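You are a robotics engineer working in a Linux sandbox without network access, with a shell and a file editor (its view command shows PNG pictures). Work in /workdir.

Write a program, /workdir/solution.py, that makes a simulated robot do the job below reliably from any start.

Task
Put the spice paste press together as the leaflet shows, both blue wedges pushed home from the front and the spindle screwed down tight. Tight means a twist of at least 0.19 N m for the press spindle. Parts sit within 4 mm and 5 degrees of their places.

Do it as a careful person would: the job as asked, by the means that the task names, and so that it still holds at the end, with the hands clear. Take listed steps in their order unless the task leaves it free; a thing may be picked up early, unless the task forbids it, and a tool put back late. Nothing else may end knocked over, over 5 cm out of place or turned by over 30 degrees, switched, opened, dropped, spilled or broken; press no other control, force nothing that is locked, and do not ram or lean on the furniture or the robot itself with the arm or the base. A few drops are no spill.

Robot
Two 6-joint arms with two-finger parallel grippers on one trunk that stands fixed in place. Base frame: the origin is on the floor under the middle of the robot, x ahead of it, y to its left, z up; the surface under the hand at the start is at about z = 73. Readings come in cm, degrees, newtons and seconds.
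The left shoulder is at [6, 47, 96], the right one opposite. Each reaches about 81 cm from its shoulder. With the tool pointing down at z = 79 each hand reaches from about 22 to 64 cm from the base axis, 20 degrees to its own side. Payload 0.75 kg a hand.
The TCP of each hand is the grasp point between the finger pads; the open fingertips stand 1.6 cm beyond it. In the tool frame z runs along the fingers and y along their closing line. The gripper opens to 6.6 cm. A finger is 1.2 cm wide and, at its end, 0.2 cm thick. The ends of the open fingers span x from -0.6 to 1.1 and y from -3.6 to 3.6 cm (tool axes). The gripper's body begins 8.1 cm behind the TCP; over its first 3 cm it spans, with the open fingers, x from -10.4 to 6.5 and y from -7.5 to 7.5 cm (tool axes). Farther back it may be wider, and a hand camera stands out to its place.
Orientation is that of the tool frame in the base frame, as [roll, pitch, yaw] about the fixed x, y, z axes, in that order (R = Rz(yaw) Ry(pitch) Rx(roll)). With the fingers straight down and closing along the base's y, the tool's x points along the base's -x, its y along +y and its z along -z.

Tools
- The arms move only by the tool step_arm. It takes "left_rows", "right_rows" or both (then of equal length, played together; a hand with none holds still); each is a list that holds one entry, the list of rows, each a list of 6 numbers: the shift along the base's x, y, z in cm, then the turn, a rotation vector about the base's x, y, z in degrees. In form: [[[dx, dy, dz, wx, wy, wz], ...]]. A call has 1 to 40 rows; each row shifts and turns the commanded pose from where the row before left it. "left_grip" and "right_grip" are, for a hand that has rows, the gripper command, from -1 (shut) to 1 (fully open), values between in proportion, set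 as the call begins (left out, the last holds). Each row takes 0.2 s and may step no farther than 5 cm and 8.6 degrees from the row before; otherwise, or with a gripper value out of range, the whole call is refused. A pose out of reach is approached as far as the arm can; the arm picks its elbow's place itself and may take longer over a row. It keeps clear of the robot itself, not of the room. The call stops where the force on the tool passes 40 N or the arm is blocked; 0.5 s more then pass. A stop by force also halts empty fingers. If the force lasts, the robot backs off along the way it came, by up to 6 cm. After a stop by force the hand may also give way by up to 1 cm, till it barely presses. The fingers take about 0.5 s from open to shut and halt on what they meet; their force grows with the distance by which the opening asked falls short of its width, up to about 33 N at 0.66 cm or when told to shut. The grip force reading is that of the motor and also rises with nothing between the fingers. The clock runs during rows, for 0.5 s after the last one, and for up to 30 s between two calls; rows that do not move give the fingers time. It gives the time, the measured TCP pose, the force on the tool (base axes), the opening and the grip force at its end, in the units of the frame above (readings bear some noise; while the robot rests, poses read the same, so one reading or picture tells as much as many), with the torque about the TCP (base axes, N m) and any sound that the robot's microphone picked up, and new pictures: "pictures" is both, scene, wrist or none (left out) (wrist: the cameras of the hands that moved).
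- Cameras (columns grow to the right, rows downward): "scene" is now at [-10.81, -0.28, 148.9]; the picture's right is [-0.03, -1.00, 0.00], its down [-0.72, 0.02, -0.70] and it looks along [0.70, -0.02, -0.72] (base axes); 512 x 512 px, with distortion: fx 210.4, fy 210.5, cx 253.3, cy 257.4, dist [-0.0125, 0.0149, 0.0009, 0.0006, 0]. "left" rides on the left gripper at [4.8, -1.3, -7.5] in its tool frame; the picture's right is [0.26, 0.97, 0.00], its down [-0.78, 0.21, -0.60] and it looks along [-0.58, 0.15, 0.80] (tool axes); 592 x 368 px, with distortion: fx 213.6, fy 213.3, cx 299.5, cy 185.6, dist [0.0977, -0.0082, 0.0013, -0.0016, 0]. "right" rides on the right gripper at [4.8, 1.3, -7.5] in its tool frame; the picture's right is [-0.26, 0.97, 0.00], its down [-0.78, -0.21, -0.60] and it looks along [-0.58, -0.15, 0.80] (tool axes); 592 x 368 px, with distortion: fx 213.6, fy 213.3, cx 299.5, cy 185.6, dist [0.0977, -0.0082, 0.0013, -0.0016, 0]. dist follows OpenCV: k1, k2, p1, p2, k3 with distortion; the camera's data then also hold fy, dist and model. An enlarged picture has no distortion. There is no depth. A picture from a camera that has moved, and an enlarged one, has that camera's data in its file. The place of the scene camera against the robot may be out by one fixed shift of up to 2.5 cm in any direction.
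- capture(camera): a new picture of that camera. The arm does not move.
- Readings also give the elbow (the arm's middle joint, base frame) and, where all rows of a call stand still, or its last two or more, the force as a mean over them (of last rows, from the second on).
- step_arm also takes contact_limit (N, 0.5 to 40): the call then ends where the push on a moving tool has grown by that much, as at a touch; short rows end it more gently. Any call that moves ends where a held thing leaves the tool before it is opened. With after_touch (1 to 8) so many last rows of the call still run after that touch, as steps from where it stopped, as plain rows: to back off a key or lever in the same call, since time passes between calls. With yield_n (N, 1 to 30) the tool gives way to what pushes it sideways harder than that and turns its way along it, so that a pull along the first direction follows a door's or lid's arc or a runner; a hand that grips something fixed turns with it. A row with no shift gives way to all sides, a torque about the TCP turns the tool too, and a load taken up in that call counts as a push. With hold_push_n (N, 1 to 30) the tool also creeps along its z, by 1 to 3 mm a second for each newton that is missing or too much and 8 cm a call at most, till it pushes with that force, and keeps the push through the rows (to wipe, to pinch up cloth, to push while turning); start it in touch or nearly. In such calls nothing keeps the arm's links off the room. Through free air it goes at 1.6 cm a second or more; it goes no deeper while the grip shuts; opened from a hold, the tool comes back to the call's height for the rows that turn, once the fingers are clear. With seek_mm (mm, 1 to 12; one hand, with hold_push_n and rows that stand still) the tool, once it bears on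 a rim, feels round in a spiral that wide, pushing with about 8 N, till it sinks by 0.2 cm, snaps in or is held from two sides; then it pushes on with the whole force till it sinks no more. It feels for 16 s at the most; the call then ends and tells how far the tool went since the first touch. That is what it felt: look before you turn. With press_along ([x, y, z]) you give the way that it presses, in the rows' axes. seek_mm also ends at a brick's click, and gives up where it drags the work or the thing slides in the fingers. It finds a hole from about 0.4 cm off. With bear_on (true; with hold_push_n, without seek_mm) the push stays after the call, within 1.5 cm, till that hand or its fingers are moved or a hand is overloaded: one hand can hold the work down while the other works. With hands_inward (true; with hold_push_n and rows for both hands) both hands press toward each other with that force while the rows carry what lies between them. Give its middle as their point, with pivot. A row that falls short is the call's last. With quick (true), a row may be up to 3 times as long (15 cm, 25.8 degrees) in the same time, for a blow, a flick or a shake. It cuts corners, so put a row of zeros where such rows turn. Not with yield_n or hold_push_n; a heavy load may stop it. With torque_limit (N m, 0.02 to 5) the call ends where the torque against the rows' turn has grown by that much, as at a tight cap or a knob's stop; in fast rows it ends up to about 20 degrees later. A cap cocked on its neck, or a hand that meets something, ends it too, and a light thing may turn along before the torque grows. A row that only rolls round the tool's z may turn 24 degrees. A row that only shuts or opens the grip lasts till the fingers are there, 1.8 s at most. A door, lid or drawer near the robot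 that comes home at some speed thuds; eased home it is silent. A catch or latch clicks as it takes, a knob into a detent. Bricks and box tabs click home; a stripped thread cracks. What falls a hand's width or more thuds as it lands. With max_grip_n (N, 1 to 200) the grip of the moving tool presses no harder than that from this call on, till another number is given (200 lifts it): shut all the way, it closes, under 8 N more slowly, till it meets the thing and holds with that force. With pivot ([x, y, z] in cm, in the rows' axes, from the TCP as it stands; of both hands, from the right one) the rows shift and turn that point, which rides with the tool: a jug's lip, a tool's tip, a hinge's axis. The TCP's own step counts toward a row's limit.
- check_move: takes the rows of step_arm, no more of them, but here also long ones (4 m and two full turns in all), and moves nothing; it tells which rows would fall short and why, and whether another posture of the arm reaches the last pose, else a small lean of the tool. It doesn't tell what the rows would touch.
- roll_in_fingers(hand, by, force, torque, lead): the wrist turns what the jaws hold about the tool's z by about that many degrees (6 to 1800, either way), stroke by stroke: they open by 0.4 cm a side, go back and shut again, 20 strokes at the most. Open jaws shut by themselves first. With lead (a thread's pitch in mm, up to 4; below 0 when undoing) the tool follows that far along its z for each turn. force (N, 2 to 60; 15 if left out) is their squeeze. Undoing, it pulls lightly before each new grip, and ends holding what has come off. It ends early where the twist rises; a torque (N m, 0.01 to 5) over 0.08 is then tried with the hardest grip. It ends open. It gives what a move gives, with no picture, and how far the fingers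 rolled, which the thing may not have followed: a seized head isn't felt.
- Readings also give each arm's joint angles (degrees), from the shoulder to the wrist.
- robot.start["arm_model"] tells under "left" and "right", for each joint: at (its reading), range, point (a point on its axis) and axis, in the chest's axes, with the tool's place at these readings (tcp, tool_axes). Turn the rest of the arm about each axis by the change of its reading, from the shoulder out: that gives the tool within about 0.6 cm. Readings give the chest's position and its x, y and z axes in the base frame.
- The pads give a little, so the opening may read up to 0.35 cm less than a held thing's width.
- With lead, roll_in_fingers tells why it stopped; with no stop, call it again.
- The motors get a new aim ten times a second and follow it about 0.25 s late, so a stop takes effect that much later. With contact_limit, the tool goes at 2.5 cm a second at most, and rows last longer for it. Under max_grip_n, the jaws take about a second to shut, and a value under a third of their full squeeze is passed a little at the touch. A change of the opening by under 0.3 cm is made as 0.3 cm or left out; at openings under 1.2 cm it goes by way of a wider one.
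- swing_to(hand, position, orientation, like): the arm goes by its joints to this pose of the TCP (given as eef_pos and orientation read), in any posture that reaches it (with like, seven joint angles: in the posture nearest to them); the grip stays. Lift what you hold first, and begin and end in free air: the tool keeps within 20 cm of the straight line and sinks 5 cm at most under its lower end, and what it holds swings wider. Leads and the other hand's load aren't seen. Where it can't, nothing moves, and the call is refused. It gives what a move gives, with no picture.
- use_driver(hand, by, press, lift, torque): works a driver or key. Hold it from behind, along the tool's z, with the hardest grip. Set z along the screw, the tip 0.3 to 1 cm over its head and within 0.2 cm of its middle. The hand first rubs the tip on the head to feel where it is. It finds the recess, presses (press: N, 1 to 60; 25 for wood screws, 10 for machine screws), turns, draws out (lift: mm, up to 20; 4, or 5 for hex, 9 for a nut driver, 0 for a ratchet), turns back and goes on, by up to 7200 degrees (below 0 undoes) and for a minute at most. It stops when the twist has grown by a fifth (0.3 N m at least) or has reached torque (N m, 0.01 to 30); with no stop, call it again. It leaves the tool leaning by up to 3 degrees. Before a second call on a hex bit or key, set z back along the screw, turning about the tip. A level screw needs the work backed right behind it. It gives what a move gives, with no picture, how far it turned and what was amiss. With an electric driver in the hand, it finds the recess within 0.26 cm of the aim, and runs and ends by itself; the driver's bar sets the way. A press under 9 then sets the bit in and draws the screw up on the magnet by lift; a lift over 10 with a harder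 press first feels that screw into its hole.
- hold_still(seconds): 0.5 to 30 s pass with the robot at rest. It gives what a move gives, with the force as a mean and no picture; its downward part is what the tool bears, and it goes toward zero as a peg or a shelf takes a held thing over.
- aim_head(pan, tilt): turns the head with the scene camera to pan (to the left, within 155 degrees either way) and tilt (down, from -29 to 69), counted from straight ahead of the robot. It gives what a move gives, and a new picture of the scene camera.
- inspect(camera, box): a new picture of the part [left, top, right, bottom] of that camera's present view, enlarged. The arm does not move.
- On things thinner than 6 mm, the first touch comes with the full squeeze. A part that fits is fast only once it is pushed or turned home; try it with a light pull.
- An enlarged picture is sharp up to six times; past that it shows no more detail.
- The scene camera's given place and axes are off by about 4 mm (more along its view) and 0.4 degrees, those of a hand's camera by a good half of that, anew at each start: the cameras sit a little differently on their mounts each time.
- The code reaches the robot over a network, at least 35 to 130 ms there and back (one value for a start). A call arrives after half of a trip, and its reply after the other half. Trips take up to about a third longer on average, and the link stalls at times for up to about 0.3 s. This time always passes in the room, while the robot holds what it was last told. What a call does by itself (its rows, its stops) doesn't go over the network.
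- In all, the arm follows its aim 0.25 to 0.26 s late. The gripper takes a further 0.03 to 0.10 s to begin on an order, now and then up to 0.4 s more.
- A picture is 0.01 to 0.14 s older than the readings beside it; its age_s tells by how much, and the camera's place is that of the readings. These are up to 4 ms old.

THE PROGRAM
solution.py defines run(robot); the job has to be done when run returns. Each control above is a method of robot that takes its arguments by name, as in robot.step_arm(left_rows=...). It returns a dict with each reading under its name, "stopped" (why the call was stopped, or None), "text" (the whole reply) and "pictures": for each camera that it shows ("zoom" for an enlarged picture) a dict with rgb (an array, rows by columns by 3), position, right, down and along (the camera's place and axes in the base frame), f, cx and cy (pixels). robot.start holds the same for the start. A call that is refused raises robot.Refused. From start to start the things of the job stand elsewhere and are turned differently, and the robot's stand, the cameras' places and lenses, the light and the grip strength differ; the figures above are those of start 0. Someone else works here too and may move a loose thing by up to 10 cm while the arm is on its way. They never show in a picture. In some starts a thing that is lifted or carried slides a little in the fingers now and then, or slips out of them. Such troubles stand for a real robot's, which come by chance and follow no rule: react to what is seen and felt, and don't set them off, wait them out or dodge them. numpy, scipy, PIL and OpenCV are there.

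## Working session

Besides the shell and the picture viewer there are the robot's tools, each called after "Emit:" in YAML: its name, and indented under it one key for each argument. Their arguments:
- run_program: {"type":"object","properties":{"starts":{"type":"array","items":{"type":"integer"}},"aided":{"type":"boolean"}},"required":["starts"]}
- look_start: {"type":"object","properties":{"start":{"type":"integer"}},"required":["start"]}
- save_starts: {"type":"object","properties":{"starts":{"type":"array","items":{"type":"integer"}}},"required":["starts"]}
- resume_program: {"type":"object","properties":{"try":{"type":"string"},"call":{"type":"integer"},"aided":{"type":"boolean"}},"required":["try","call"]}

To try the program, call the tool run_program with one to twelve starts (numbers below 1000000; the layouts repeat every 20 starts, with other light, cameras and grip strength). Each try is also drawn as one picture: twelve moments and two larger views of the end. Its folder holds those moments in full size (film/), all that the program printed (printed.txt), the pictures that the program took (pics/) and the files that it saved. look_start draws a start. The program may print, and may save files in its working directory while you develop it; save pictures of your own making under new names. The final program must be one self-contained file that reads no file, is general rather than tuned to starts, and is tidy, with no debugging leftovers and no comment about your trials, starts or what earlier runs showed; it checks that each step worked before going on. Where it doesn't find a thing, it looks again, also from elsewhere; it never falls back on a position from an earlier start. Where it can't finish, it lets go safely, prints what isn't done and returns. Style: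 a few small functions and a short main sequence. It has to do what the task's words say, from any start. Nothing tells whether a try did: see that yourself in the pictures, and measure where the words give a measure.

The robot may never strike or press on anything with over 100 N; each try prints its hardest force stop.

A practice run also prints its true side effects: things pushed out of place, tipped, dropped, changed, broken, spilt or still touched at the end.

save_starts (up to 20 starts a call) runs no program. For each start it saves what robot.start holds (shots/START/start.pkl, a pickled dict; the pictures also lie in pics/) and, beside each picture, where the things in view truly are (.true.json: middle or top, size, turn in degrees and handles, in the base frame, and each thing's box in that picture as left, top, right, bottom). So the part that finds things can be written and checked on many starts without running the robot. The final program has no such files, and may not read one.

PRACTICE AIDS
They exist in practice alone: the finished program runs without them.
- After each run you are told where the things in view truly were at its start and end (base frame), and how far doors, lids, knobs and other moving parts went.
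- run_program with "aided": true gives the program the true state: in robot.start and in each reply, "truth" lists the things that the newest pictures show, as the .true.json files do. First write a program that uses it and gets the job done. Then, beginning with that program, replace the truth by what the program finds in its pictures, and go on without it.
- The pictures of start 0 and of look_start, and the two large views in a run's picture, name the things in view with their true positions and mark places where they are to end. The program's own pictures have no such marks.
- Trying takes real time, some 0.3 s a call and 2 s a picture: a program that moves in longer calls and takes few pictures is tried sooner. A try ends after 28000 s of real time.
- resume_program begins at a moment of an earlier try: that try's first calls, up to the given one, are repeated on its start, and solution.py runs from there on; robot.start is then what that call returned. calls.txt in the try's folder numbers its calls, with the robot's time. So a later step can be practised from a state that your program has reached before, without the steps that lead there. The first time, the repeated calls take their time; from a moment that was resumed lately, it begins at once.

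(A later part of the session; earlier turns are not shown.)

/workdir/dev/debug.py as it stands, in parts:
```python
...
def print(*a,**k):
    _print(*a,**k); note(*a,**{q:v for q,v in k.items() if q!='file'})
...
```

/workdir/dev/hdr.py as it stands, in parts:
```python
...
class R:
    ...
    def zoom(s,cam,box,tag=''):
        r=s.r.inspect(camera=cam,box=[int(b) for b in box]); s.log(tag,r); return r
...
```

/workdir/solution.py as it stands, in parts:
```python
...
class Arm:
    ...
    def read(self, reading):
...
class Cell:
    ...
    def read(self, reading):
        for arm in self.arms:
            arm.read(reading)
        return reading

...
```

View /tmp/a.jpg

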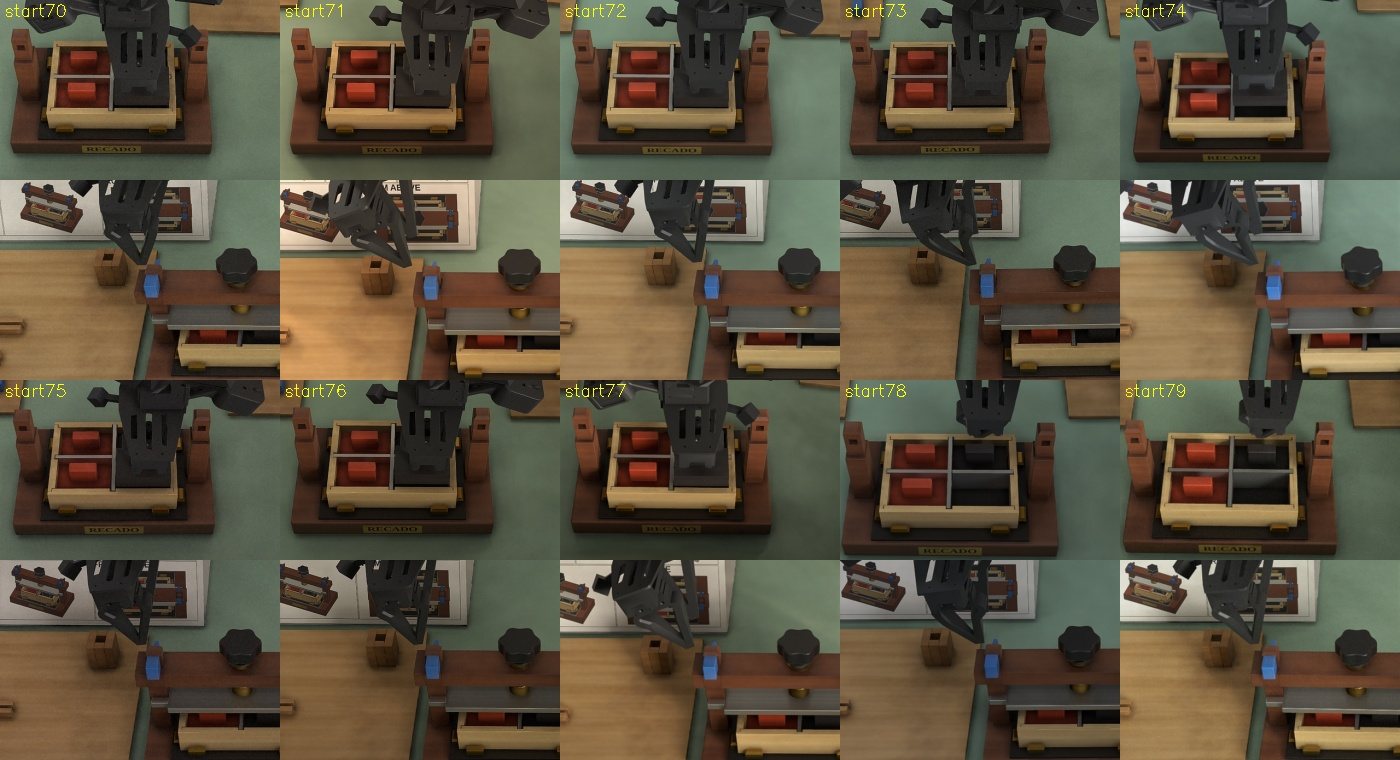

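View /workdir/runs/046_start74/film.png

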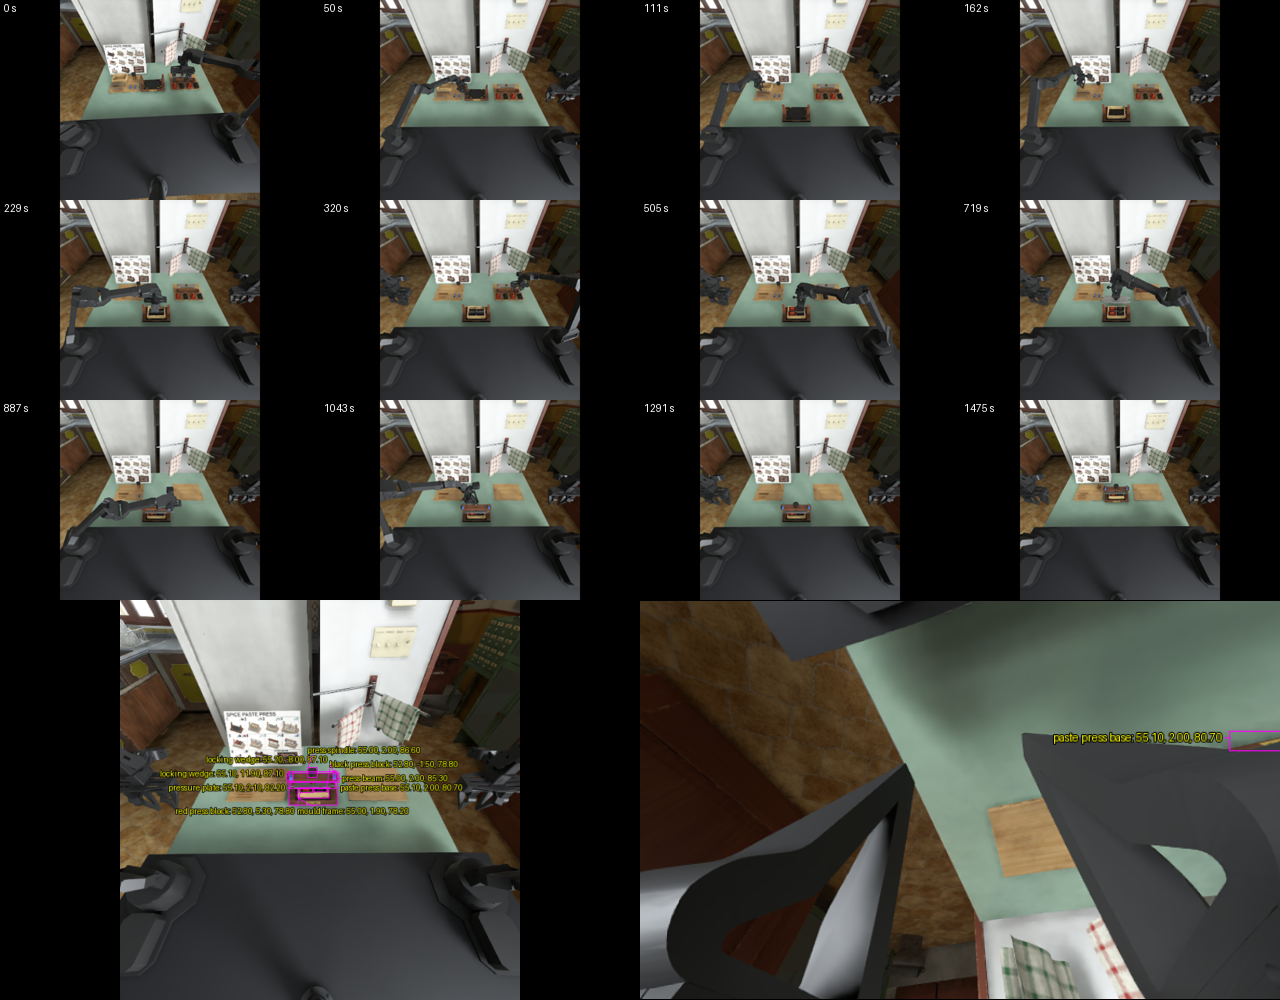

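Emit:
run_program:
  starts: [63,65,80,81,82,83,84,85,86,87,88,89]
  aided: false

```text
start 63: the program ran to its end; ended at 1247 s after 829 calls; force stops 0; side effects: none; picture: runs/047_start63/film.png
truly, at the start (base frame, cm): paste press base middle [52.0, 7.0, 80.7], turned -90.0 degrees; mould frame middle [64.2, 42.5, 75.5], turned -90.0 degrees; long divider middle [54.5, 42.5, 75.5], turned -90.0 degrees; short divider middle [48.8, 42.5, 75.5], turned -90.0 degrees; red press block middle [50.3, -14.6, 76.1], turned -7.0 degrees; red press block middle [48.4, -29.3, 76.1], turned -7.0 degrees; black press block middle [49.4, -21.9, 76.1], turned -7.0 degrees; black press block middle [47.5, -36.6, 76.1], turned -7.0 degrees; pressure plate middle [65.9, -27.8, 74.9], turned -97.0 degrees; press beam middle [57.5, -26.7, 74.9], turned -97.0 degrees; locking wedge middle [51.9, 30.0, 74.7], turned -90.0 degrees; locking wedge middle [51.9, 24.8, 74.7], turned -90.0 degrees; press spindle middle [64.5, 27.0, 77.9], turned -90.0 degrees; parts board middle [58.0, 36.5, 75.4], turned -90.0 degrees; paste press leaflet middle [82.5, 35.0, 86.3], turned -90.0 degrees
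truly, at the end (base frame, cm): paste press base middle [51.1, 7.2, 80.7], turned -90.0 degrees; mould frame middle [51.1, 7.2, 78.2], turned -90.0 degrees; short divider middle [51.0, 7.2, 78.2], turned -180.0 degrees; red press block middle [53.4, 10.7, 78.8], turned 90.0 degrees; red press block middle [48.7, 10.6, 78.8], turned -90.0 degrees; black press block middle [53.4, 3.8, 78.8], turned -90.0 degrees; black press block middle [48.9, 3.8, 78.8], turned -90.0 degrees; pressure plate middle [51.1, 7.2, 82.2], turned 90.0 degrees; press beam middle [51.1, 7.3, 85.3], turned -90.0 degrees; locking wedge middle [51.2, -2.7, 87.1], turned -90.0 degrees; locking wedge middle [51.2, 17.2, 87.1], turned -90.0 degrees; press spindle middle [51.1, 7.3, 86.6], turned -151.0 degrees
truly, parts that move: second towel arm turns from 0 (shut) to 122 (open) degrees: 77 at the start, 77 to 77 on the way, 77 at the end; lowest towel arm turns from 0 (shut) to 122 (open) degrees: 42 at the start, 42 to 42 on the way, 42 at the end
The press is put together.

start 65: the program ran to its end; ended at 1259 s after 877 calls; force stops 0; side effects: none; picture: runs/047_start65/film.png
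truly, at the start (base frame, cm): paste press base middle [52.0, 2.0, 80.7], turned -90.0 degrees; mould frame middle [64.2, 37.5, 75.5], turned -90.0 degrees; long divider middle [54.5, 37.5, 75.5], turned -90.0 degrees; short divider middle [48.8, 37.5, 75.5], turned -90.0 degrees; red press block middle [48.5, -17.0, 76.1], turned -1.0 degrees; red press block middle [48.3, -31.8, 76.1], turned -1.0 degrees; black press block middle [48.4, -24.4, 76.1], turned -1.0 degrees; black press block middle [48.2, -39.2, 76.1], turned -1.0 degrees; pressure plate middle [65.5, -28.4, 74.9], turned -91.0 degrees; press beam middle [57.0, -28.2, 74.9], turned -91.0 degrees; locking wedge middle [51.9, 25.0, 74.7], turned -90.0 degrees; locking wedge middle [51.9, 19.8, 74.7], turned -90.0 degrees; press spindle middle [64.5, 22.0, 77.9], turned -90.0 degrees; parts board middle [58.0, 31.5, 75.4], turned -90.0 degrees
truly, at the end (base frame, cm): paste press base middle [51.1, 2.2, 80.7], turned -90.0 degrees; mould frame middle [51.0, 2.2, 78.2], turned -90.0 degrees; short divider middle [51.0, 2.3, 78.2], turned 0.0 degrees; red press block middle [48.7, 5.7, 78.8], turned -90.0 degrees; black press block middle [48.7, -1.1, 78.8], turned 90.0 degrees; pressure plate middle [51.1, 2.4, 82.2], turned 90.0 degrees; press beam middle [51.1, 2.3, 85.3], turned -90.0 degrees; locking wedge middle [51.2, 12.3, 87.1], turned -90.0 degrees; locking wedge middle [51.1, -7.7, 87.1], turned -90.0 degrees; press spindle middle [51.1, 2.3, 86.6], turned -150.0 degrees
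truly, parts that move: second towel arm turns from 0 (shut) to 122 (open) degrees: 77 at the start, 77 to 77 on the way, 77 at the end; lowest towel arm turns from 0 (shut) to 122 (open) degrees: 42 at the start, 42 to 42 on the way, 42 at the end
Looking again: the pressure plate did not go in
The press is put together.

start 80: the program ran to its end; ended at 1311 s after 860 calls; force stops 0; side effects: none; picture: runs/047_start80/film.png
truly, at the start (base frame, cm): paste press base middle [52.0, 2.0, 80.7], turned -90.0 degrees; mould frame middle [64.2, 37.5, 75.5], turned -90.0 degrees; long divider middle [54.5, 37.5, 75.5], turned -90.0 degrees; short divider middle [48.8, 37.5, 75.5], turned -90.0 degrees; red press block middle [48.4, -17.4, 76.1], turned 2.0 degrees; red press block middle [49.0, -32.2, 76.1], turned 2.0 degrees; black press block middle [48.7, -24.8, 76.1], turned 2.0 degrees; black press block middle [49.3, -39.6, 76.1], turned 2.0 degrees; pressure plate middle [66.0, -27.7, 74.9], turned -88.0 degrees; press beam middle [57.5, -28.1, 74.9], turned -88.0 degrees; locking wedge middle [51.9, 25.0, 74.7], turned -90.0 degrees; locking wedge middle [51.9, 19.8, 74.7], turned -90.0 degrees; press spindle middle [64.5, 22.0, 77.9], turned -90.0 degrees; parts board middle [58.0, 31.5, 75.4], turned -90.0 degrees
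truly, at the end (base frame, cm): paste press base middle [51.3, 2.3, 80.7], turned -89.0 degrees; mould frame middle [51.2, 2.3, 78.2], turned -89.0 degrees; short divider middle [51.2, 2.3, 78.2], turned -179.0 degrees; red press block middle [48.9, 5.8, 78.8], turned -89.0 degrees; black press block middle [48.9, -1.1, 78.8], turned 90.0 degrees; pressure plate middle [51.2, 2.2, 82.2], turned 90.0 degrees; press beam middle [51.2, 2.3, 85.3], turned -89.0 degrees; locking wedge middle [51.5, -7.7, 87.1], turned -89.0 degrees; locking wedge middle [51.3, 12.3, 87.1], turned -89.0 degrees; press spindle middle [51.2, 2.3, 86.6], turned -150.0 degrees
truly, parts that move: second towel arm turns from 0 (shut) to 122 (open) degrees: 77 at the start, 77 to 77 on the way, 77 at the end; lowest towel arm turns from 0 (shut) to 122 (open) degrees: 42 at the start, 42 to 42 on the way, 42 at the end
Looking again: the red block is not where it was
The press is put together.

start 81: the program ran to its end; ended at 1317 s after 901 calls; force stops 0; side effects: none; picture: runs/047_start81/film.png
truly, at the start (base frame, cm): paste press base middle [52.0, -3.0, 80.7], turned -90.0 degrees; mould frame middle [64.2, 32.5, 75.5], turned -90.0 degrees; long divider middle [54.5, 32.5, 75.5], turned -90.0 degrees; short divider middle [48.8, 32.5, 75.5], turned -90.0 degrees; red press block middle [49.8, -24.8, 76.1], turned -4.0 degrees; red press block middle [48.8, -39.6, 76.1], turned -4.0 degrees; black press block middle [49.3, -32.2, 76.1], turned -4.0 degrees; black press block middle [48.4, -47.0, 76.1], turned -4.0 degrees; pressure plate middle [66.2, -37.0, 74.9], turned -94.0 degrees; press beam middle [57.8, -36.5, 74.9], turned -94.0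 degrees; locking wedge middle [51.9, 20.0, 74.7], turned -90.0 degrees; locking wedge middle [51.9, 14.8, 74.7], turned -90.0 degrees; press spindle middle [64.5, 17.0, 77.9], turned -90.0 degrees; parts board middle [58.0, 26.5, 75.4], turned -90.0 degrees; parts board middle [57.8, -36.5, 73.4], turned -94.0 degrees
truly, at the end (base frame, cm): paste press base middle [51.3, -3.0, 80.7], turned -90.0 degrees; mould frame middle [51.4, -2.9, 78.2], turned -90.0 degrees; short divider middle [51.3, -2.9, 78.2], turned -180.0 degrees; red press block middle [49.2, 0.5, 78.8], turned -90.0 degrees; red press block middle [53.8, 0.6, 78.8], turned 90.0 degrees; black press block middle [49.1, -6.2, 78.8], turned -90.0 degrees; pressure plate middle [51.4, -2.9, 82.2], turned 90.0 degrees; press beam middle [51.3, -2.9, 85.3], turned -90.0 degrees; locking wedge middle [51.4, -12.9, 87.1], turned -90.0 degrees; locking wedge middle [51.4, 7.0, 87.1], turned -90.0 degrees; press spindle middle [51.3, -2.9, 86.6], turned -150.0 degrees
truly, parts that move: second towel arm turns from 0 (shut) to 122 (open) degrees: 77 at the start, 77 to 77 on the way, 77 at the end; lowest towel arm turns from 0 (shut) to 122 (open) degrees: 42 at the start, 42 to 42 on the way, 42 at the end
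The press is put together.

start 82: the program ran to its end; ended at 1248 s after 846 calls; force stops 0; side effects: none; picture: runs/047_start82/film.png
truly, at the start (base frame, cm): paste press base middle [52.0, 2.0, 80.7], turned -90.0 degrees; mould frame middle [64.2, 37.5, 75.5], turned -90.0 degrees; long divider middle [54.5, 37.5, 75.5], turned -90.0 degrees; short divider middle [48.8, 37.5, 75.5], turned -90.0 degrees; red press block middle [48.3, -17.2, 76.1], turned 4.0 degrees; red press block middle [49.3, -32.0, 76.1], turned 4.0 degrees; black press block middle [48.8, -24.6, 76.1], turned 4.0 degrees; black press block middle [49.7, -39.4, 76.1], turned 4.0 degrees; pressure plate middle [66.2, -27.2, 74.9], turned -86.0 degrees; press beam middle [57.7, -27.8, 74.9], turned -86.0 degrees; locking wedge middle [51.9, 25.0, 74.7], turned -90.0 degrees; locking wedge middle [51.9, 19.8, 74.7], turned -90.0 degrees; press spindle middle [64.5, 22.0, 77.9], turned -90.0 degrees; parts board middle [58.0, 31.5, 75.4], turned -90.0 degrees
truly, at the end (base frame, cm): paste press base middle [51.1, 2.3, 80.7], turned -90.0 degrees; mould frame middle [51.2, 2.3, 78.2], turned -90.0 degrees; short divider middle [51.2, 2.3, 78.2], turned 180.0 degrees; red press block middle [53.6, 5.8, 78.8], turned 90.0 degrees; red press block middle [48.8, 5.8, 78.8], turned -91.0 degrees; black press block middle [53.5, -1.1, 78.8], turned 90.0 degrees; black press block middle [49.0, -1.0, 78.8], turned -90.0 degrees; pressure plate middle [51.1, 2.3, 82.2], turned 89.0 degrees; press beam middle [51.1, 2.3, 85.3], turned -90.0 degrees; locking wedge middle [51.2, -7.8, 87.1], turned -90.0 degrees; locking wedge middle [51.3, 12.2, 87.1],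 turned -90.0 degrees; press spindle middle [51.1, 2.3, 86.6], turned -150.0 degrees
truly, parts that move: second towel arm turns from 0 (shut) to 122 (open) degrees: 77 at the start, 77 to 77 on the way, 77 at the end; lowest towel arm turns from 0 (shut) to 122 (open) degrees: 42 at the start, 42 to 42 on the way, 42 at the end
The press is put together.

start 83: the program ran to its end; ended at 1240 s after 855 calls; force stops 0; side effects: none; picture: runs/047_start83/film.png
truly, at the start (base frame, cm): paste press base middle [52.0, 7.0, 80.7], turned -90.0 degrees; mould frame middle [64.2, 42.5, 75.5], turned -90.0 degrees; long divider middle [54.5, 42.5, 75.5], turned -90.0 degrees; short divider middle [48.8, 42.5, 75.5], turned -90.0 degrees; red press block middle [50.3, -14.6, 76.1], turned -7.0 degrees; red press block middle [48.4, -29.3, 76.1], turned -7.0 degrees; black press block middle [49.4, -21.9, 76.1], turned -7.0 degrees; black press block middle [47.5, -36.6, 76.1], turned -7.0 degrees; pressure plate middle [65.9, -27.8, 74.9], turned -97.0 degrees; press beam middle [57.5, -26.7, 74.9], turned -97.0 degrees; locking wedge middle [51.9, 30.0, 74.7], turned -90.0 degrees; locking wedge middle [51.9, 24.8, 74.7], turned -90.0 degrees; press spindle middle [64.5, 27.0, 77.9], turned -90.0 degrees; parts board middle [58.0, 36.5, 75.4], turned -90.0 degrees; parts board middle [57.5, -26.7, 73.4], turned -97.0 degrees; paste press leaflet middle [82.5, 35.0, 86.3], turned -90.0 degrees
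truly, at the end (base frame, cm): paste press base middle [51.0, 7.2, 80.7], turned -90.0 degrees; mould frame middle [51.0, 7.3, 78.2], turned -90.0 degrees; short divider middle [51.0, 7.3, 78.2], turned 0.0 degrees; red press block middle [53.4, 10.8, 78.8], turned 90.0 degrees; red press block middle [48.9, 10.8, 78.8], turned -91.0 degrees; black press block middle [48.8, 4.0, 78.8], turned -90.0 degrees; pressure plate middle [51.0, 7.3, 82.2], turned 89.0 degrees; press beam middle [51.0, 7.3, 85.3], turned -91.0 degrees; locking wedge middle [51.0, -2.7, 87.1], turned -91.0 degrees; locking wedge middle [51.2, 17.2, 87.1], turned -90.0 degrees; press spindle middle [51.0, 7.3, 86.6], turned -150.0 degrees
truly, parts that move: second towel arm turns from 0 (shut) to 122 (open) degrees: 77 at the start, 77 to 77 on the way, 77 at the end; lowest towel arm turns from 0 (shut) to 122 (open) degrees: 42 at the start, 42 to 42 on the way, 42 at the end
The press is put together.

start 84: the program ran to its end; ended at 1192 s after 834 calls; force stops 0; side effects: none; picture: runs/047_start84/film.png
truly, at the start (base frame, cm): paste press base middle [57.0, 2.0, 80.7], turned -90.0 degrees; mould frame middle [69.2, 37.5, 75.5], turned -90.0 degrees; long divider middle [59.5, 37.5, 75.5], turned -90.0 degrees; short divider middle [53.8, 37.5, 75.5], turned -90.0 degrees; red press block middle [53.8, -17.9, 76.1], turned -2.0 degrees; red press block middle [53.3, -32.7, 76.1], turned -2.0 degrees; black press block middle [53.5, -25.3, 76.1], turned -2.0 degrees; black press block middle [53.0, -40.1, 76.1], turned -2.0 degrees; pressure plate middle [70.6, -29.6, 74.9], turned -92.0 degrees; press beam middle [62.1, -29.3, 74.9], turned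 -92.0 degrees; locking wedge middle [56.9, 25.0, 74.7], turned -90.0 degrees; locking wedge middle [56.9, 19.8, 74.7], turned -90.0 degrees; press spindle middle [69.5, 22.0, 77.9], turned -90.0 degrees; parts board middle [63.0, 31.5, 75.4], turned -90.0 degrees
truly, at the end (base frame, cm): paste press base middle [56.0, 2.2, 80.7], turned -91.0 degrees; mould frame middle [56.0, 2.2, 78.2], turned -90.0 degrees; long divider middle [56.1, 2.3, 78.2], turned -90.0 degrees; short divider middle [56.0, 2.3, 78.2], turned 0.0 degrees; red press block middle [53.7, 5.8, 78.8], turned -90.0 degrees; black press block middle [53.8, -1.3, 78.8], turned -90.0 degrees; pressure plate middle [56.0, 2.3, 82.2], turned 89.0 degrees; press beam middle [56.0, 2.3, 85.3], turned -91.0 degrees; locking wedge middle [56.0, -7.7, 87.1], turned -90.0 degrees; locking wedge middle [56.2, 12.3, 87.1], turned -91.0 degrees; press spindle middle [56.0, 2.3, 86.6], turned -151.0 degrees
truly, parts that move: second towel arm turns from 0 (shut) to 122 (open) degrees: 77 at the start, 77 to 77 on the way, 77 at the end; lowest towel arm turns from 0 (shut) to 122 (open) degrees: 42 at the start, 42 to 42 on the way, 42 at the end
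The press is put together.

start 85: the program ran to its end; ended at 1294 s after 902 calls; force stops 0; side effects: none; picture: runs/047_start85/film.png
truly, at the start (base frame, cm): paste press base middle [52.0, 2.0, 80.7], turned -90.0 degrees; mould frame middle [64.2, 37.5, 75.5], turned -90.0 degrees; long divider middle [54.5, 37.5, 75.5], turned -90.0 degrees; short divider middle [48.8, 37.5, 75.5], turned -90.0 degrees; red press block middle [48.5, -17.0, 76.1], turned -1.0 degrees; red press block middle [48.3, -31.8, 76.1], turned -1.0 degrees; black press block middle [48.4, -24.4, 76.1], turned -1.0 degrees; black press block middle [48.2, -39.2, 76.1], turned -1.0 degrees; pressure plate middle [65.5, -28.4, 74.9], turned -91.0 degrees; press beam middle [57.0, -28.2, 74.9], turned -91.0 degrees; locking wedge middle [51.9, 25.0, 74.7], turned -90.0 degrees; locking wedge middle [51.9, 19.8, 74.7], turned -90.0 degrees; press spindle middle [64.5, 22.0, 77.9], turned -90.0 degrees; parts board middle [57.0, -28.2, 73.4], turned -91.0 degrees; parts board middle [58.0, 31.5, 75.4], turned -90.0 degrees
truly, at the end (base frame, cm): paste press base middle [51.2, 2.2, 80.7], turned -90.0 degrees; mould frame middle [51.2, 2.3, 78.2], turned -90.0 degrees; short divider middle [51.1, 2.4, 78.2], turned -180.0 degrees; red press block middle [48.8, 5.7, 78.8], turned -90.0 degrees; black press block middle [49.0, -1.1, 78.8], turned -90.0 degrees; black press block middle [53.6, -1.0, 78.8], turned -90.0 degrees; pressure plate middle [51.2, 2.4, 82.2], turned 90.0 degrees; press beam middle [51.1, 2.3, 85.3], turned -90.0 degrees; locking wedge middle [51.3, -7.7, 87.1], turned -90.0 degrees; locking wedge middle [51.3, 12.2, 87.1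], turned -90.0 degrees; press spindle middle [51.1, 2.3, 86.6], turned -151.0 degrees
truly, parts that move: second towel arm turns from 0 (shut) to 122 (open) degrees: 77 at the start, 77 to 77 on the way, 77 at the end; lowest towel arm turns from 0 (shut) to 122 (open) degrees: 42 at the start, 42 to 42 on the way, 42 at the end
Looking again: the pressure plate did not go in
The press is put together.

start 86: the program ran to its end; ended at 1205 s after 825 calls; force stops 0; side effects: none; picture: runs/047_start86/film.png
truly, at the start (base frame, cm): paste press base middle [52.0, 2.0, 80.7], turned -90.0 degrees; mould frame middle [64.7, 40.3, 75.5], turned -90.0 degrees; long divider middle [55.0, 40.2, 75.5], turned -90.0 degrees; short divider middle [49.3, 40.2, 75.5], turned -90.0 degrees; red press block middle [49.3, -16.4, 76.1], turned 0.0 degrees; red press block middle [49.3, -31.2, 76.1], turned 0.0 degrees; black press block middle [49.3, -23.8, 76.1], turned 0.0 degrees; black press block middle [49.3, -38.6, 76.1], turned 0.0 degrees; pressure plate middle [66.5, -27.5, 74.9], turned -90.0 degrees; press beam middle [58.0, -27.5, 74.9], turned -90.0 degrees; locking wedge middle [52.5, 27.7, 74.7], turned -90.0 degrees; locking wedge middle [52.5, 22.5, 74.7], turned -90.0 degrees; press spindle middle [65.1, 24.8, 77.9], turned -90.0 degrees; parts board middle [58.0, -27.5, 73.4], turned -90.0 degrees
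truly, at the end (base frame, cm): paste press base middle [51.2, 2.2, 80.7], turned -90.0 degrees; mould frame middle [51.3, 2.3, 78.2], turned -90.0 degrees; short divider middle [51.3, 2.3, 78.2], turned -1.0 degrees; red press block middle [53.7, 5.6, 78.8], turned 89.0 degrees; red press block middle [49.0, 5.8, 78.8], turned -91.0 degrees; black press block middle [48.9, -1.1, 78.8], turned -90.0 degrees; pressure plate middle [51.2, 2.2, 82.2], turned 90.0 degrees; press beam middle [51.2, 2.3, 85.3], turned -90.0 degrees; locking wedge middle [51.2, -7.8, 87.1], turned -90.0 degrees; locking wedge middle [51.4, 12.3, 87.1], turned -90.0 degrees; press spindle middle [51.2, 2.3, 86.6], turned -90.0 degrees
truly, parts that move: second towel arm turns from 0 (shut) to 122 (open) degrees: 77 at the start, 77 to 77 on the way, 77 at the end; lowest towel arm turns from 0 (shut) to 122 (open) degrees: 42 at the start, 42 to 42 on the way, 42 at the end
The press is put together.

start 87: the program ran to its end; ended at 1408 s after 889 calls; force stops 0; side effects: none; picture: runs/047_start87/film.png
truly, at the start (base frame, cm): paste press base middle [57.0, -3.0, 80.7], turned -90.0 degrees; mould frame middle [69.2, 32.5, 75.5], turned -90.0 degrees; long divider middle [59.5, 32.5, 75.5], turned -90.0 degrees; short divider middle [53.8, 32.5, 75.5], turned -90.0 degrees; red press block middle [54.4, -22.9, 76.1], turned -3.0 degrees; red press block middle [53.5, -37.7, 76.1], turned -3.0 degrees; black press block middle [54.0, -30.3, 76.1], turned -3.0 degrees; black press block middle [53.1, -45.1, 76.1], turned -3.0 degrees; pressure plate middle [70.9, -35.0, 74.9], turned -93.0 degrees; press beam middle [62.5, -34.5, 74.9], turned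 -93.0 degrees; locking wedge middle [56.9, 20.0, 74.7], turned -90.0 degrees; locking wedge middle [56.9, 14.8, 74.7], turned -90.0 degrees; press spindle middle [69.5, 17.0, 77.9], turned -90.0 degrees; parts board middle [63.0, 26.5, 75.4], turned -90.0 degrees
truly, at the end (base frame, cm): paste press base middle [56.0, -2.8, 80.7], turned -91.0 degrees; mould frame middle [55.9, -2.7, 78.2], turned -91.0 degrees; long divider middle [55.9, -2.7, 78.2], turned 89.0 degrees; short divider middle [55.9, -2.7, 78.2], turned -1.0 degrees; red press block middle [53.6, 0.8, 78.8], turned 89.0 degrees; red press block middle [58.3, 0.8, 78.8], turned 89.0 degrees; black press block middle [53.6, -6.1, 78.8], turned -91.0 degrees; pressure plate middle [56.0, -2.8, 82.2], turned 89.0 degrees; press beam middle [55.9, -2.7, 85.3], turned -91.0 degrees; locking wedge middle [55.9, -12.8, 87.1], turned -91.0 degrees; locking wedge middle [56.3, 7.2, 87.1], turned -91.0 degrees; press spindle middle [55.9, -2.7, 86.6], turned -151.0 degrees
truly, parts that move: second towel arm turns from 0 (shut) to 122 (open) degrees: 77 at the start, 77 to 77 on the way, 77 at the end; lowest towel arm turns from 0 (shut) to 122 (open) degrees: 42 at the start, 42 to 42 on the way, 42 at the end
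Looking again: the black block is not where it was
The press is put together.

start 88: the program ran to its end; ended at 1215 s after 833 calls; force stops 0; side effects: none; picture: runs/047_start88/film.png
truly, at the start (base frame, cm): paste press base middle [57.0, 2.0, 80.7], turned -90.0 degrees; mould frame middle [69.2, 37.5, 75.5], turned -90.0 degrees; long divider middle [59.5, 37.5, 75.5], turned -90.0 degrees; short divider middle [53.8, 37.5, 75.5], turned -90.0 degrees; red press block middle [54.3, -19.2, 76.1], turned -5.0 degrees; red press block middle [53.0, -34.0, 76.1], turned -5.0 degrees; black press block middle [53.7, -26.6, 76.1], turned -5.0 degrees; black press block middle [52.4, -41.3, 76.1], turned -5.0 degrees; pressure plate middle [70.5, -31.8, 74.9], turned -95.0 degrees; press beam middle [62.0, -31.0, 74.9], turned -95.0 degrees; locking wedge middle [56.9, 25.0, 74.7], turned -90.0 degrees; locking wedge middle [56.9, 19.8, 74.7], turned -90.0 degrees; press spindle middle [69.5, 22.0, 77.9], turned -90.0 degrees; parts board middle [62.0, -31.0, 73.4], turned -95.0 degrees
truly, at the end (base frame, cm): paste press base middle [56.3, 2.3, 80.7], turned -90.0 degrees; mould frame middle [56.3, 2.3, 78.2], turned -90.0 degrees; long divider middle [56.3, 2.3, 78.2], turned -90.0 degrees; short divider middle [56.3, 2.4, 78.2], turned -180.0 degrees; red press block middle [54.0, 5.7, 78.8], turned 91.0 degrees; black press block middle [54.1, -1.2, 78.8], turned -90.0 degrees; pressure plate middle [56.4, 2.4, 82.2], turned 90.0 degrees; press beam middle [56.3, 2.4, 85.3], turned -90.0 degrees; locking wedge middle [56.4, 12.4, 87.1], turned -90.0 degrees; locking wedge middle [56.4, -7.6, 87.1], turned -90.0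 degrees; press spindle middle [56.3, 2.4, 86.6], turned -149.0 degrees
truly, parts that move: second towel arm turns from 0 (shut) to 122 (open) degrees: 77 at the start, 77 to 77 on the way, 77 at the end; lowest towel arm turns from 0 (shut) to 122 (open) degrees: 42 at the start, 42 to 42 on the way, 42 at the end
Looking again: stopped in row 18 (right hand): the held thing left the tool
The press is put together.

start 89: the program ran to its end; ended at 1561 s after 1056 calls; force stops 0; side effects: none; picture: runs/047_start89/film.png
truly, at the start (base frame, cm): paste press base middle [52.0, 7.0, 80.7], turned -90.0 degrees; mould frame middle [64.2, 42.5, 75.5], turned -90.0 degrees; long divider middle [54.5, 42.5, 75.5], turned -90.0 degrees; short divider middle [48.8, 42.5, 75.5], turned -90.0 degrees; red press block middle [49.4, -13.2, 76.1], turned -2.0 degrees; red press block middle [48.9, -28.0, 76.1], turned -2.0 degrees; black press block middle [49.2, -20.6, 76.1], turned -2.0 degrees; black press block middle [48.7, -35.4, 76.1], turned -2.0 degrees; pressure plate middle [66.2, -24.8, 74.9], turned -92.0 degrees; press beam middle [57.7, -24.6, 74.9], turned -92.0 degrees; locking wedge middle [51.9, 30.0, 74.7], turned -90.0 degrees; locking wedge middle [51.9, 24.8, 74.7], turned -90.0 degrees; press spindle middle [64.5, 27.0, 77.9], turned -90.0 degrees; parts board middle [58.0, 36.5, 75.4], turned -90.0 degrees
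truly, at the end (base frame, cm): paste press base middle [51.1, 7.1, 80.7], turned -90.0 degrees; mould frame middle [51.0, 7.0, 78.2], turned -90.0 degrees; short divider middle [51.0, 7.1, 78.2], turned 180.0 degrees; red press block middle [48.7, 10.4, 78.8], turned -90.0 degrees; black press block middle [48.8, 3.7, 78.8], turned -90.0 degrees; pressure plate middle [51.2, 7.2, 82.2], turned 90.0 degrees; press beam middle [51.0, 7.1, 85.3], turned -90.0 degrees; locking wedge middle [51.2, -2.9, 87.1], turned -90.0 degrees; locking wedge middle [51.2, 17.2, 87.1], turned -90.0 degrees; press spindle middle [51.0, 7.1, 86.6], turned -150.0 degrees
truly, parts that move: second towel arm turns from 0 (shut) to 122 (open) degrees: 77 at the start, 77 to 77 on the way, 77 at the end; lowest towel arm turns from 0 (shut) to 122 (open) degrees: 42 at the start, 42 to 42 on the way, 42 at the end
Looking again: stopped in row 10 (left hand): the held thing left the tool
Looking again: stopped in row 9 (left hand): the held thing left the tool
Looking again: the black block is not on its seat
The press is put together.
```

```bash
cd /workdir; cmp solution.py /tmp/solution_046.py && echo same
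cat > dev/inner2.py <<'E'
# montage: for each run, the close-ups around the last one in which the red blocks are uncovered
import cv2,glob,os,sys,numpy as np
rows=[]
for run in sys.argv[1:]:
    fs=sorted(glob.glob(f'/workdir/runs/{run}/pics/*zoom.png'),key=lambda f:int(os.path.basename(f).split('_')[0]))
    ims=[cv2.resize(cv2.imread(f),(280,280),interpolation=cv2.INTER_AREA) for f in fs]
    def red(im):
        b,g,r=np.moveaxis(im[100:180,70:145].astype(float)+10,2,0); return ((r/g>1.9)&(r/b>1.9)&(r>70)).sum()
    c=np.array([red(i) for i in ims]); n=len(c)
    k=max(i for i in range(int(n*0.8)) if c[i]>0.8*np.sort(c[:int(n*0.8)])[-4])
    num=[int(os.path.basename(f).split('_')[0]) for f in fs]
    # the last close-up before the longest pause that follows: the hand has let go and goes for the plate
    js=[j for j in range(k-1,min(k+14,n-1)) if num[j+1]-num[j]>=14]
    print(run,k,num[k],[(num[j],num[j+1]-num[j]) for j in js])
    t=[]
    for j in (js+[k,k])[:2]:
        im=cv2.resize(cv2.imread(fs[j]),(400,400),interpolation=cv2.INTER_AREA)[90:320,50:350]
        im=(255*(im/255.)**0.65).astype(np.uint8); cv2.putText(im,f'{run[9:]} #{num[j]}',(4,16),0,0.55,(0,255,255),1); t.append(im)
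    rows.append(np.vstack(t))
h=(len(rows)+1)//2
cv2.imwrite('/tmp/a.jpg',np.vstack([np.hstack(rows[:h]),np.hstack(rows[h:])]))
E
python3 dev/inner2.py 047_start8{0,1,2,3,4,5,6,7,8,9}
```

```text
same
047_start80 78 409 [(433, 48)]
047_start81 64 390 [(390, 20), (438, 49)]
047_start82 64 376 [(394, 42)]
047_start83 64 389 [(407, 49)]
047_start84 67 403 [(422, 44)]
047_start85 64 386 [(408, 49)]
047_start86 57 337 [(337, 18), (383, 50)]
047_start87 80 431 [(449, 50)]
047_start88 77 404 [(423, 43)]
047_start89 113 518 [(518, 18), (575, 42)]
```

View /tmp/a.jpg

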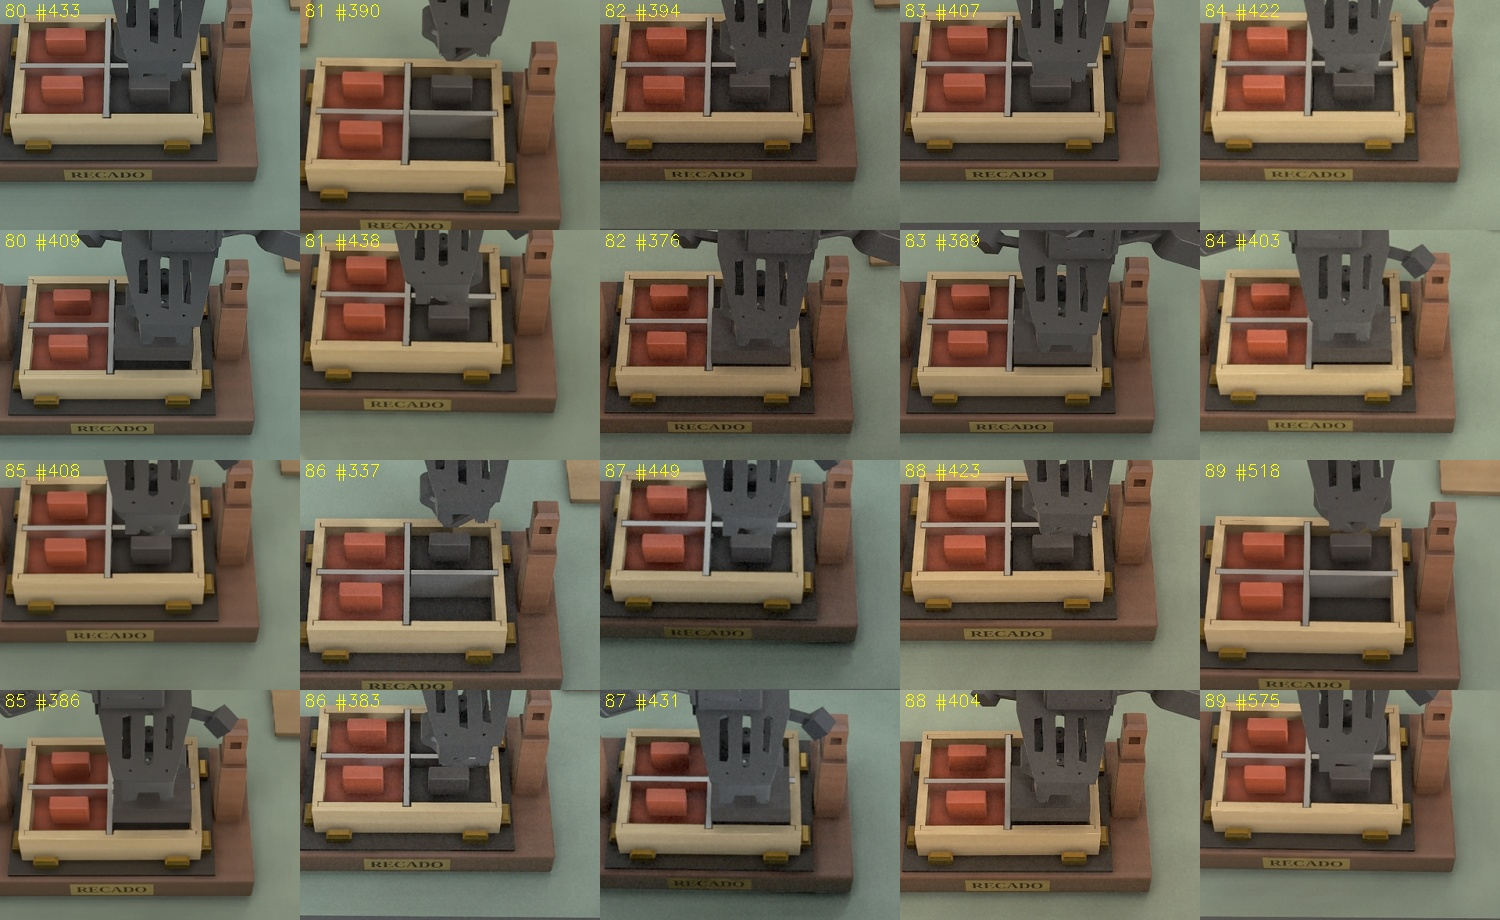

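```bash
cd /workdir; cat > dev/inner3.py <<'E'
# montage: for each run, the close-up after the rear black block was let go
import cv2,glob,os,sys,numpy as np
tiles=[]
for run in sys.argv[1:]:
    fs=sorted(glob.glob(f'/workdir/runs/{run}/pics/*zoom.png'),key=lambda f:int(os.path.basename(f).split('_')[0]))
    ims=[cv2.resize(cv2.imread(f),(280,280),interpolation=cv2.INTER_AREA) for f in fs]
    def red(im):
        b,g,r=np.moveaxis(im[100:180,70:145].astype(float)+10,2,0); return ((r/g>1.9)&(r/b>1.9)&(r>70)).sum()
    c=np.array([red(i) for i in ims]); n=len(c)
    k=max(i for i in range(int(n*0.8)) if c[i]>0.8*np.sort(c[:int(n*0.8)])[-4])
    num=[int(os.path.basename(f).split('_')[0]) for f in fs]
    last=next(j for j in range(k,n-1) if num[j+1]-num[j]>=35)
    j=max(j for j in range(last) if num[j+1]-num[j]>=12 and c[j]>0.5*c[k])
    im=cv2.resize(cv2.imread(fs[j]),(340,340),interpolation=cv2.INTER_AREA)[85:280,45:295]
    im=(255*(im/255.)**0.65).astype(np.uint8); cv2.putText(im,f'{run[9:]} #{num[j]}',(4,16),0,0.55,(0,255,255),1); tiles.append(im)
tiles+=[tiles[0]*0]*(-len(tiles)%6)
cv2.imwrite('/tmp/a.jpg',np.vstack([np.hstack(tiles[i:i+6]) for i in range(0,len(tiles),6)]))
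E
python3 dev/inner3.py 046_start7{0,1,2,3,4,5,6,7,8,9} 047_start6{3,5} 047_start8{0,1,2,3,4,5,6,7,8,9}
```

```text
(no output)
```

```bash
cd /workdir; python3 - <<'E'
import ast,re,io,tokenize
s=open('solution.py').read(); t=ast.parse(s)
defs=[n.name for n in ast.walk(t) if isinstance(n,(ast.FunctionDef,ast.ClassDef))]
defs+=[x.id for n in t.body if isinstance(n,ast.Assign) for tg in n.targets for x in ast.walk(tg) if isinstance(x,ast.Name)]
print('unused:',[d for d in defs if len(re.findall(r'\b'+d+r'\b',s))<2 and not d.startswith('__')])
print('io/debug:',re.findall(r'.*(?:open\(|pickle|DEBUG|truth|imread|imwrite|note\(|checkpoint).*',s))
print('prints:',*re.findall(r'.*print\(.*',s),sep='\n')
print('history words:',re.findall(r'.*(?:\btrial runs?\b|earlier run|start \d|\btried\b|batch).*',s))
E
for r in 047_start8{0,1,2,3,4,5,6,7,8,9}; do echo $r $(grep -ci "stopped\|force" runs/$r/printed.txt) $(grep -c torque_limit runs/$r/calls.txt); done; grep -n "torque_limit" runs/047_start89/calls.txt | tail -2 | cut -c1-260
```

```text
unused: []
io/debug: []
prints:
            print("Looking again:", trouble)
        print(f"The press is not back where it stood: {trouble}.")
        print("The press is put together.")
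        print(f"Giving up: {trouble}. Not done:", "; ".join(step[0] for step in to_do))
        print("The hands could not be parked.")
history words: []
047_start80 0 0
047_start81 0 0
047_start82 0 0
047_start83 0 0
047_start84 0 0
047_start85 0 0
047_start86 0 0
047_start87 0 0
047_start88 1 0
047_start89 2 0
```

View /tmp/a.jpg

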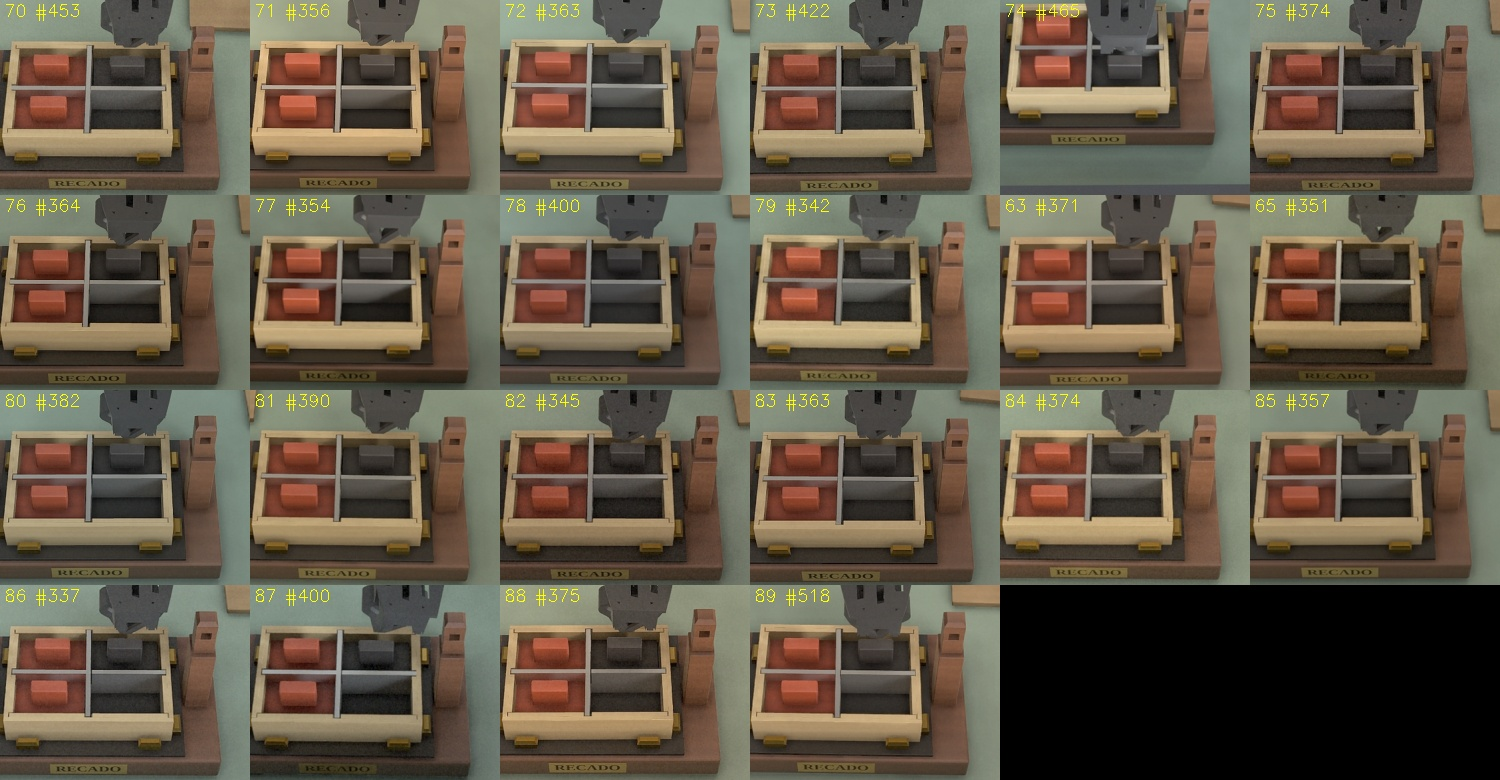

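```bash
cd /workdir; python3 - <<'E'
import cv2,glob,os,numpy as np
fs=sorted(glob.glob('runs/046_start74/pics/*zoom.png'),key=lambda f:int(os.path.basename(f).split('_')[0]))
num=[int(os.path.basename(f).split('_')[0]) for f in fs]
js=[j for j in range(len(fs)-1) if 340<num[j]<470 and num[j+1]-num[j]>=12]
t=[]
for j in js:
    im=cv2.resize(cv2.imread(fs[j]),(300,300),interpolation=cv2.INTER_AREA); im=(255*(im/255.)**0.65).astype(np.uint8); cv2.putText(im,f'#{num[j]}',(4,16),0,0.55,(0,255,255),1); t.append(im)
cv2.imwrite('/tmp/a.jpg',np.hstack(t)); print([num[j] for j in js])
E
cmp solution.py /tmp/solution_046.py && echo "solution.py is the tested file"
```

```text
[372, 419, 465]
solution.py is the tested file
```

View /tmp/a.jpg

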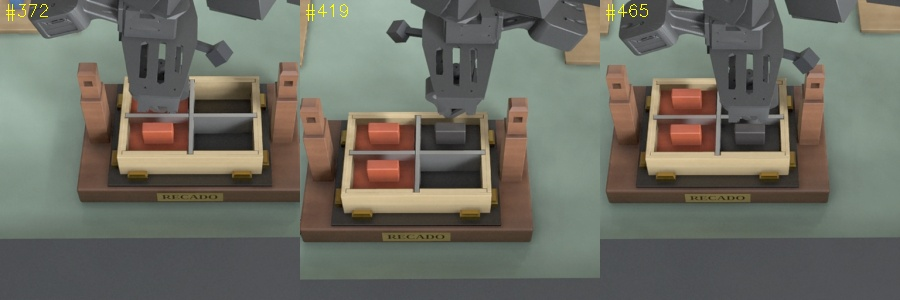

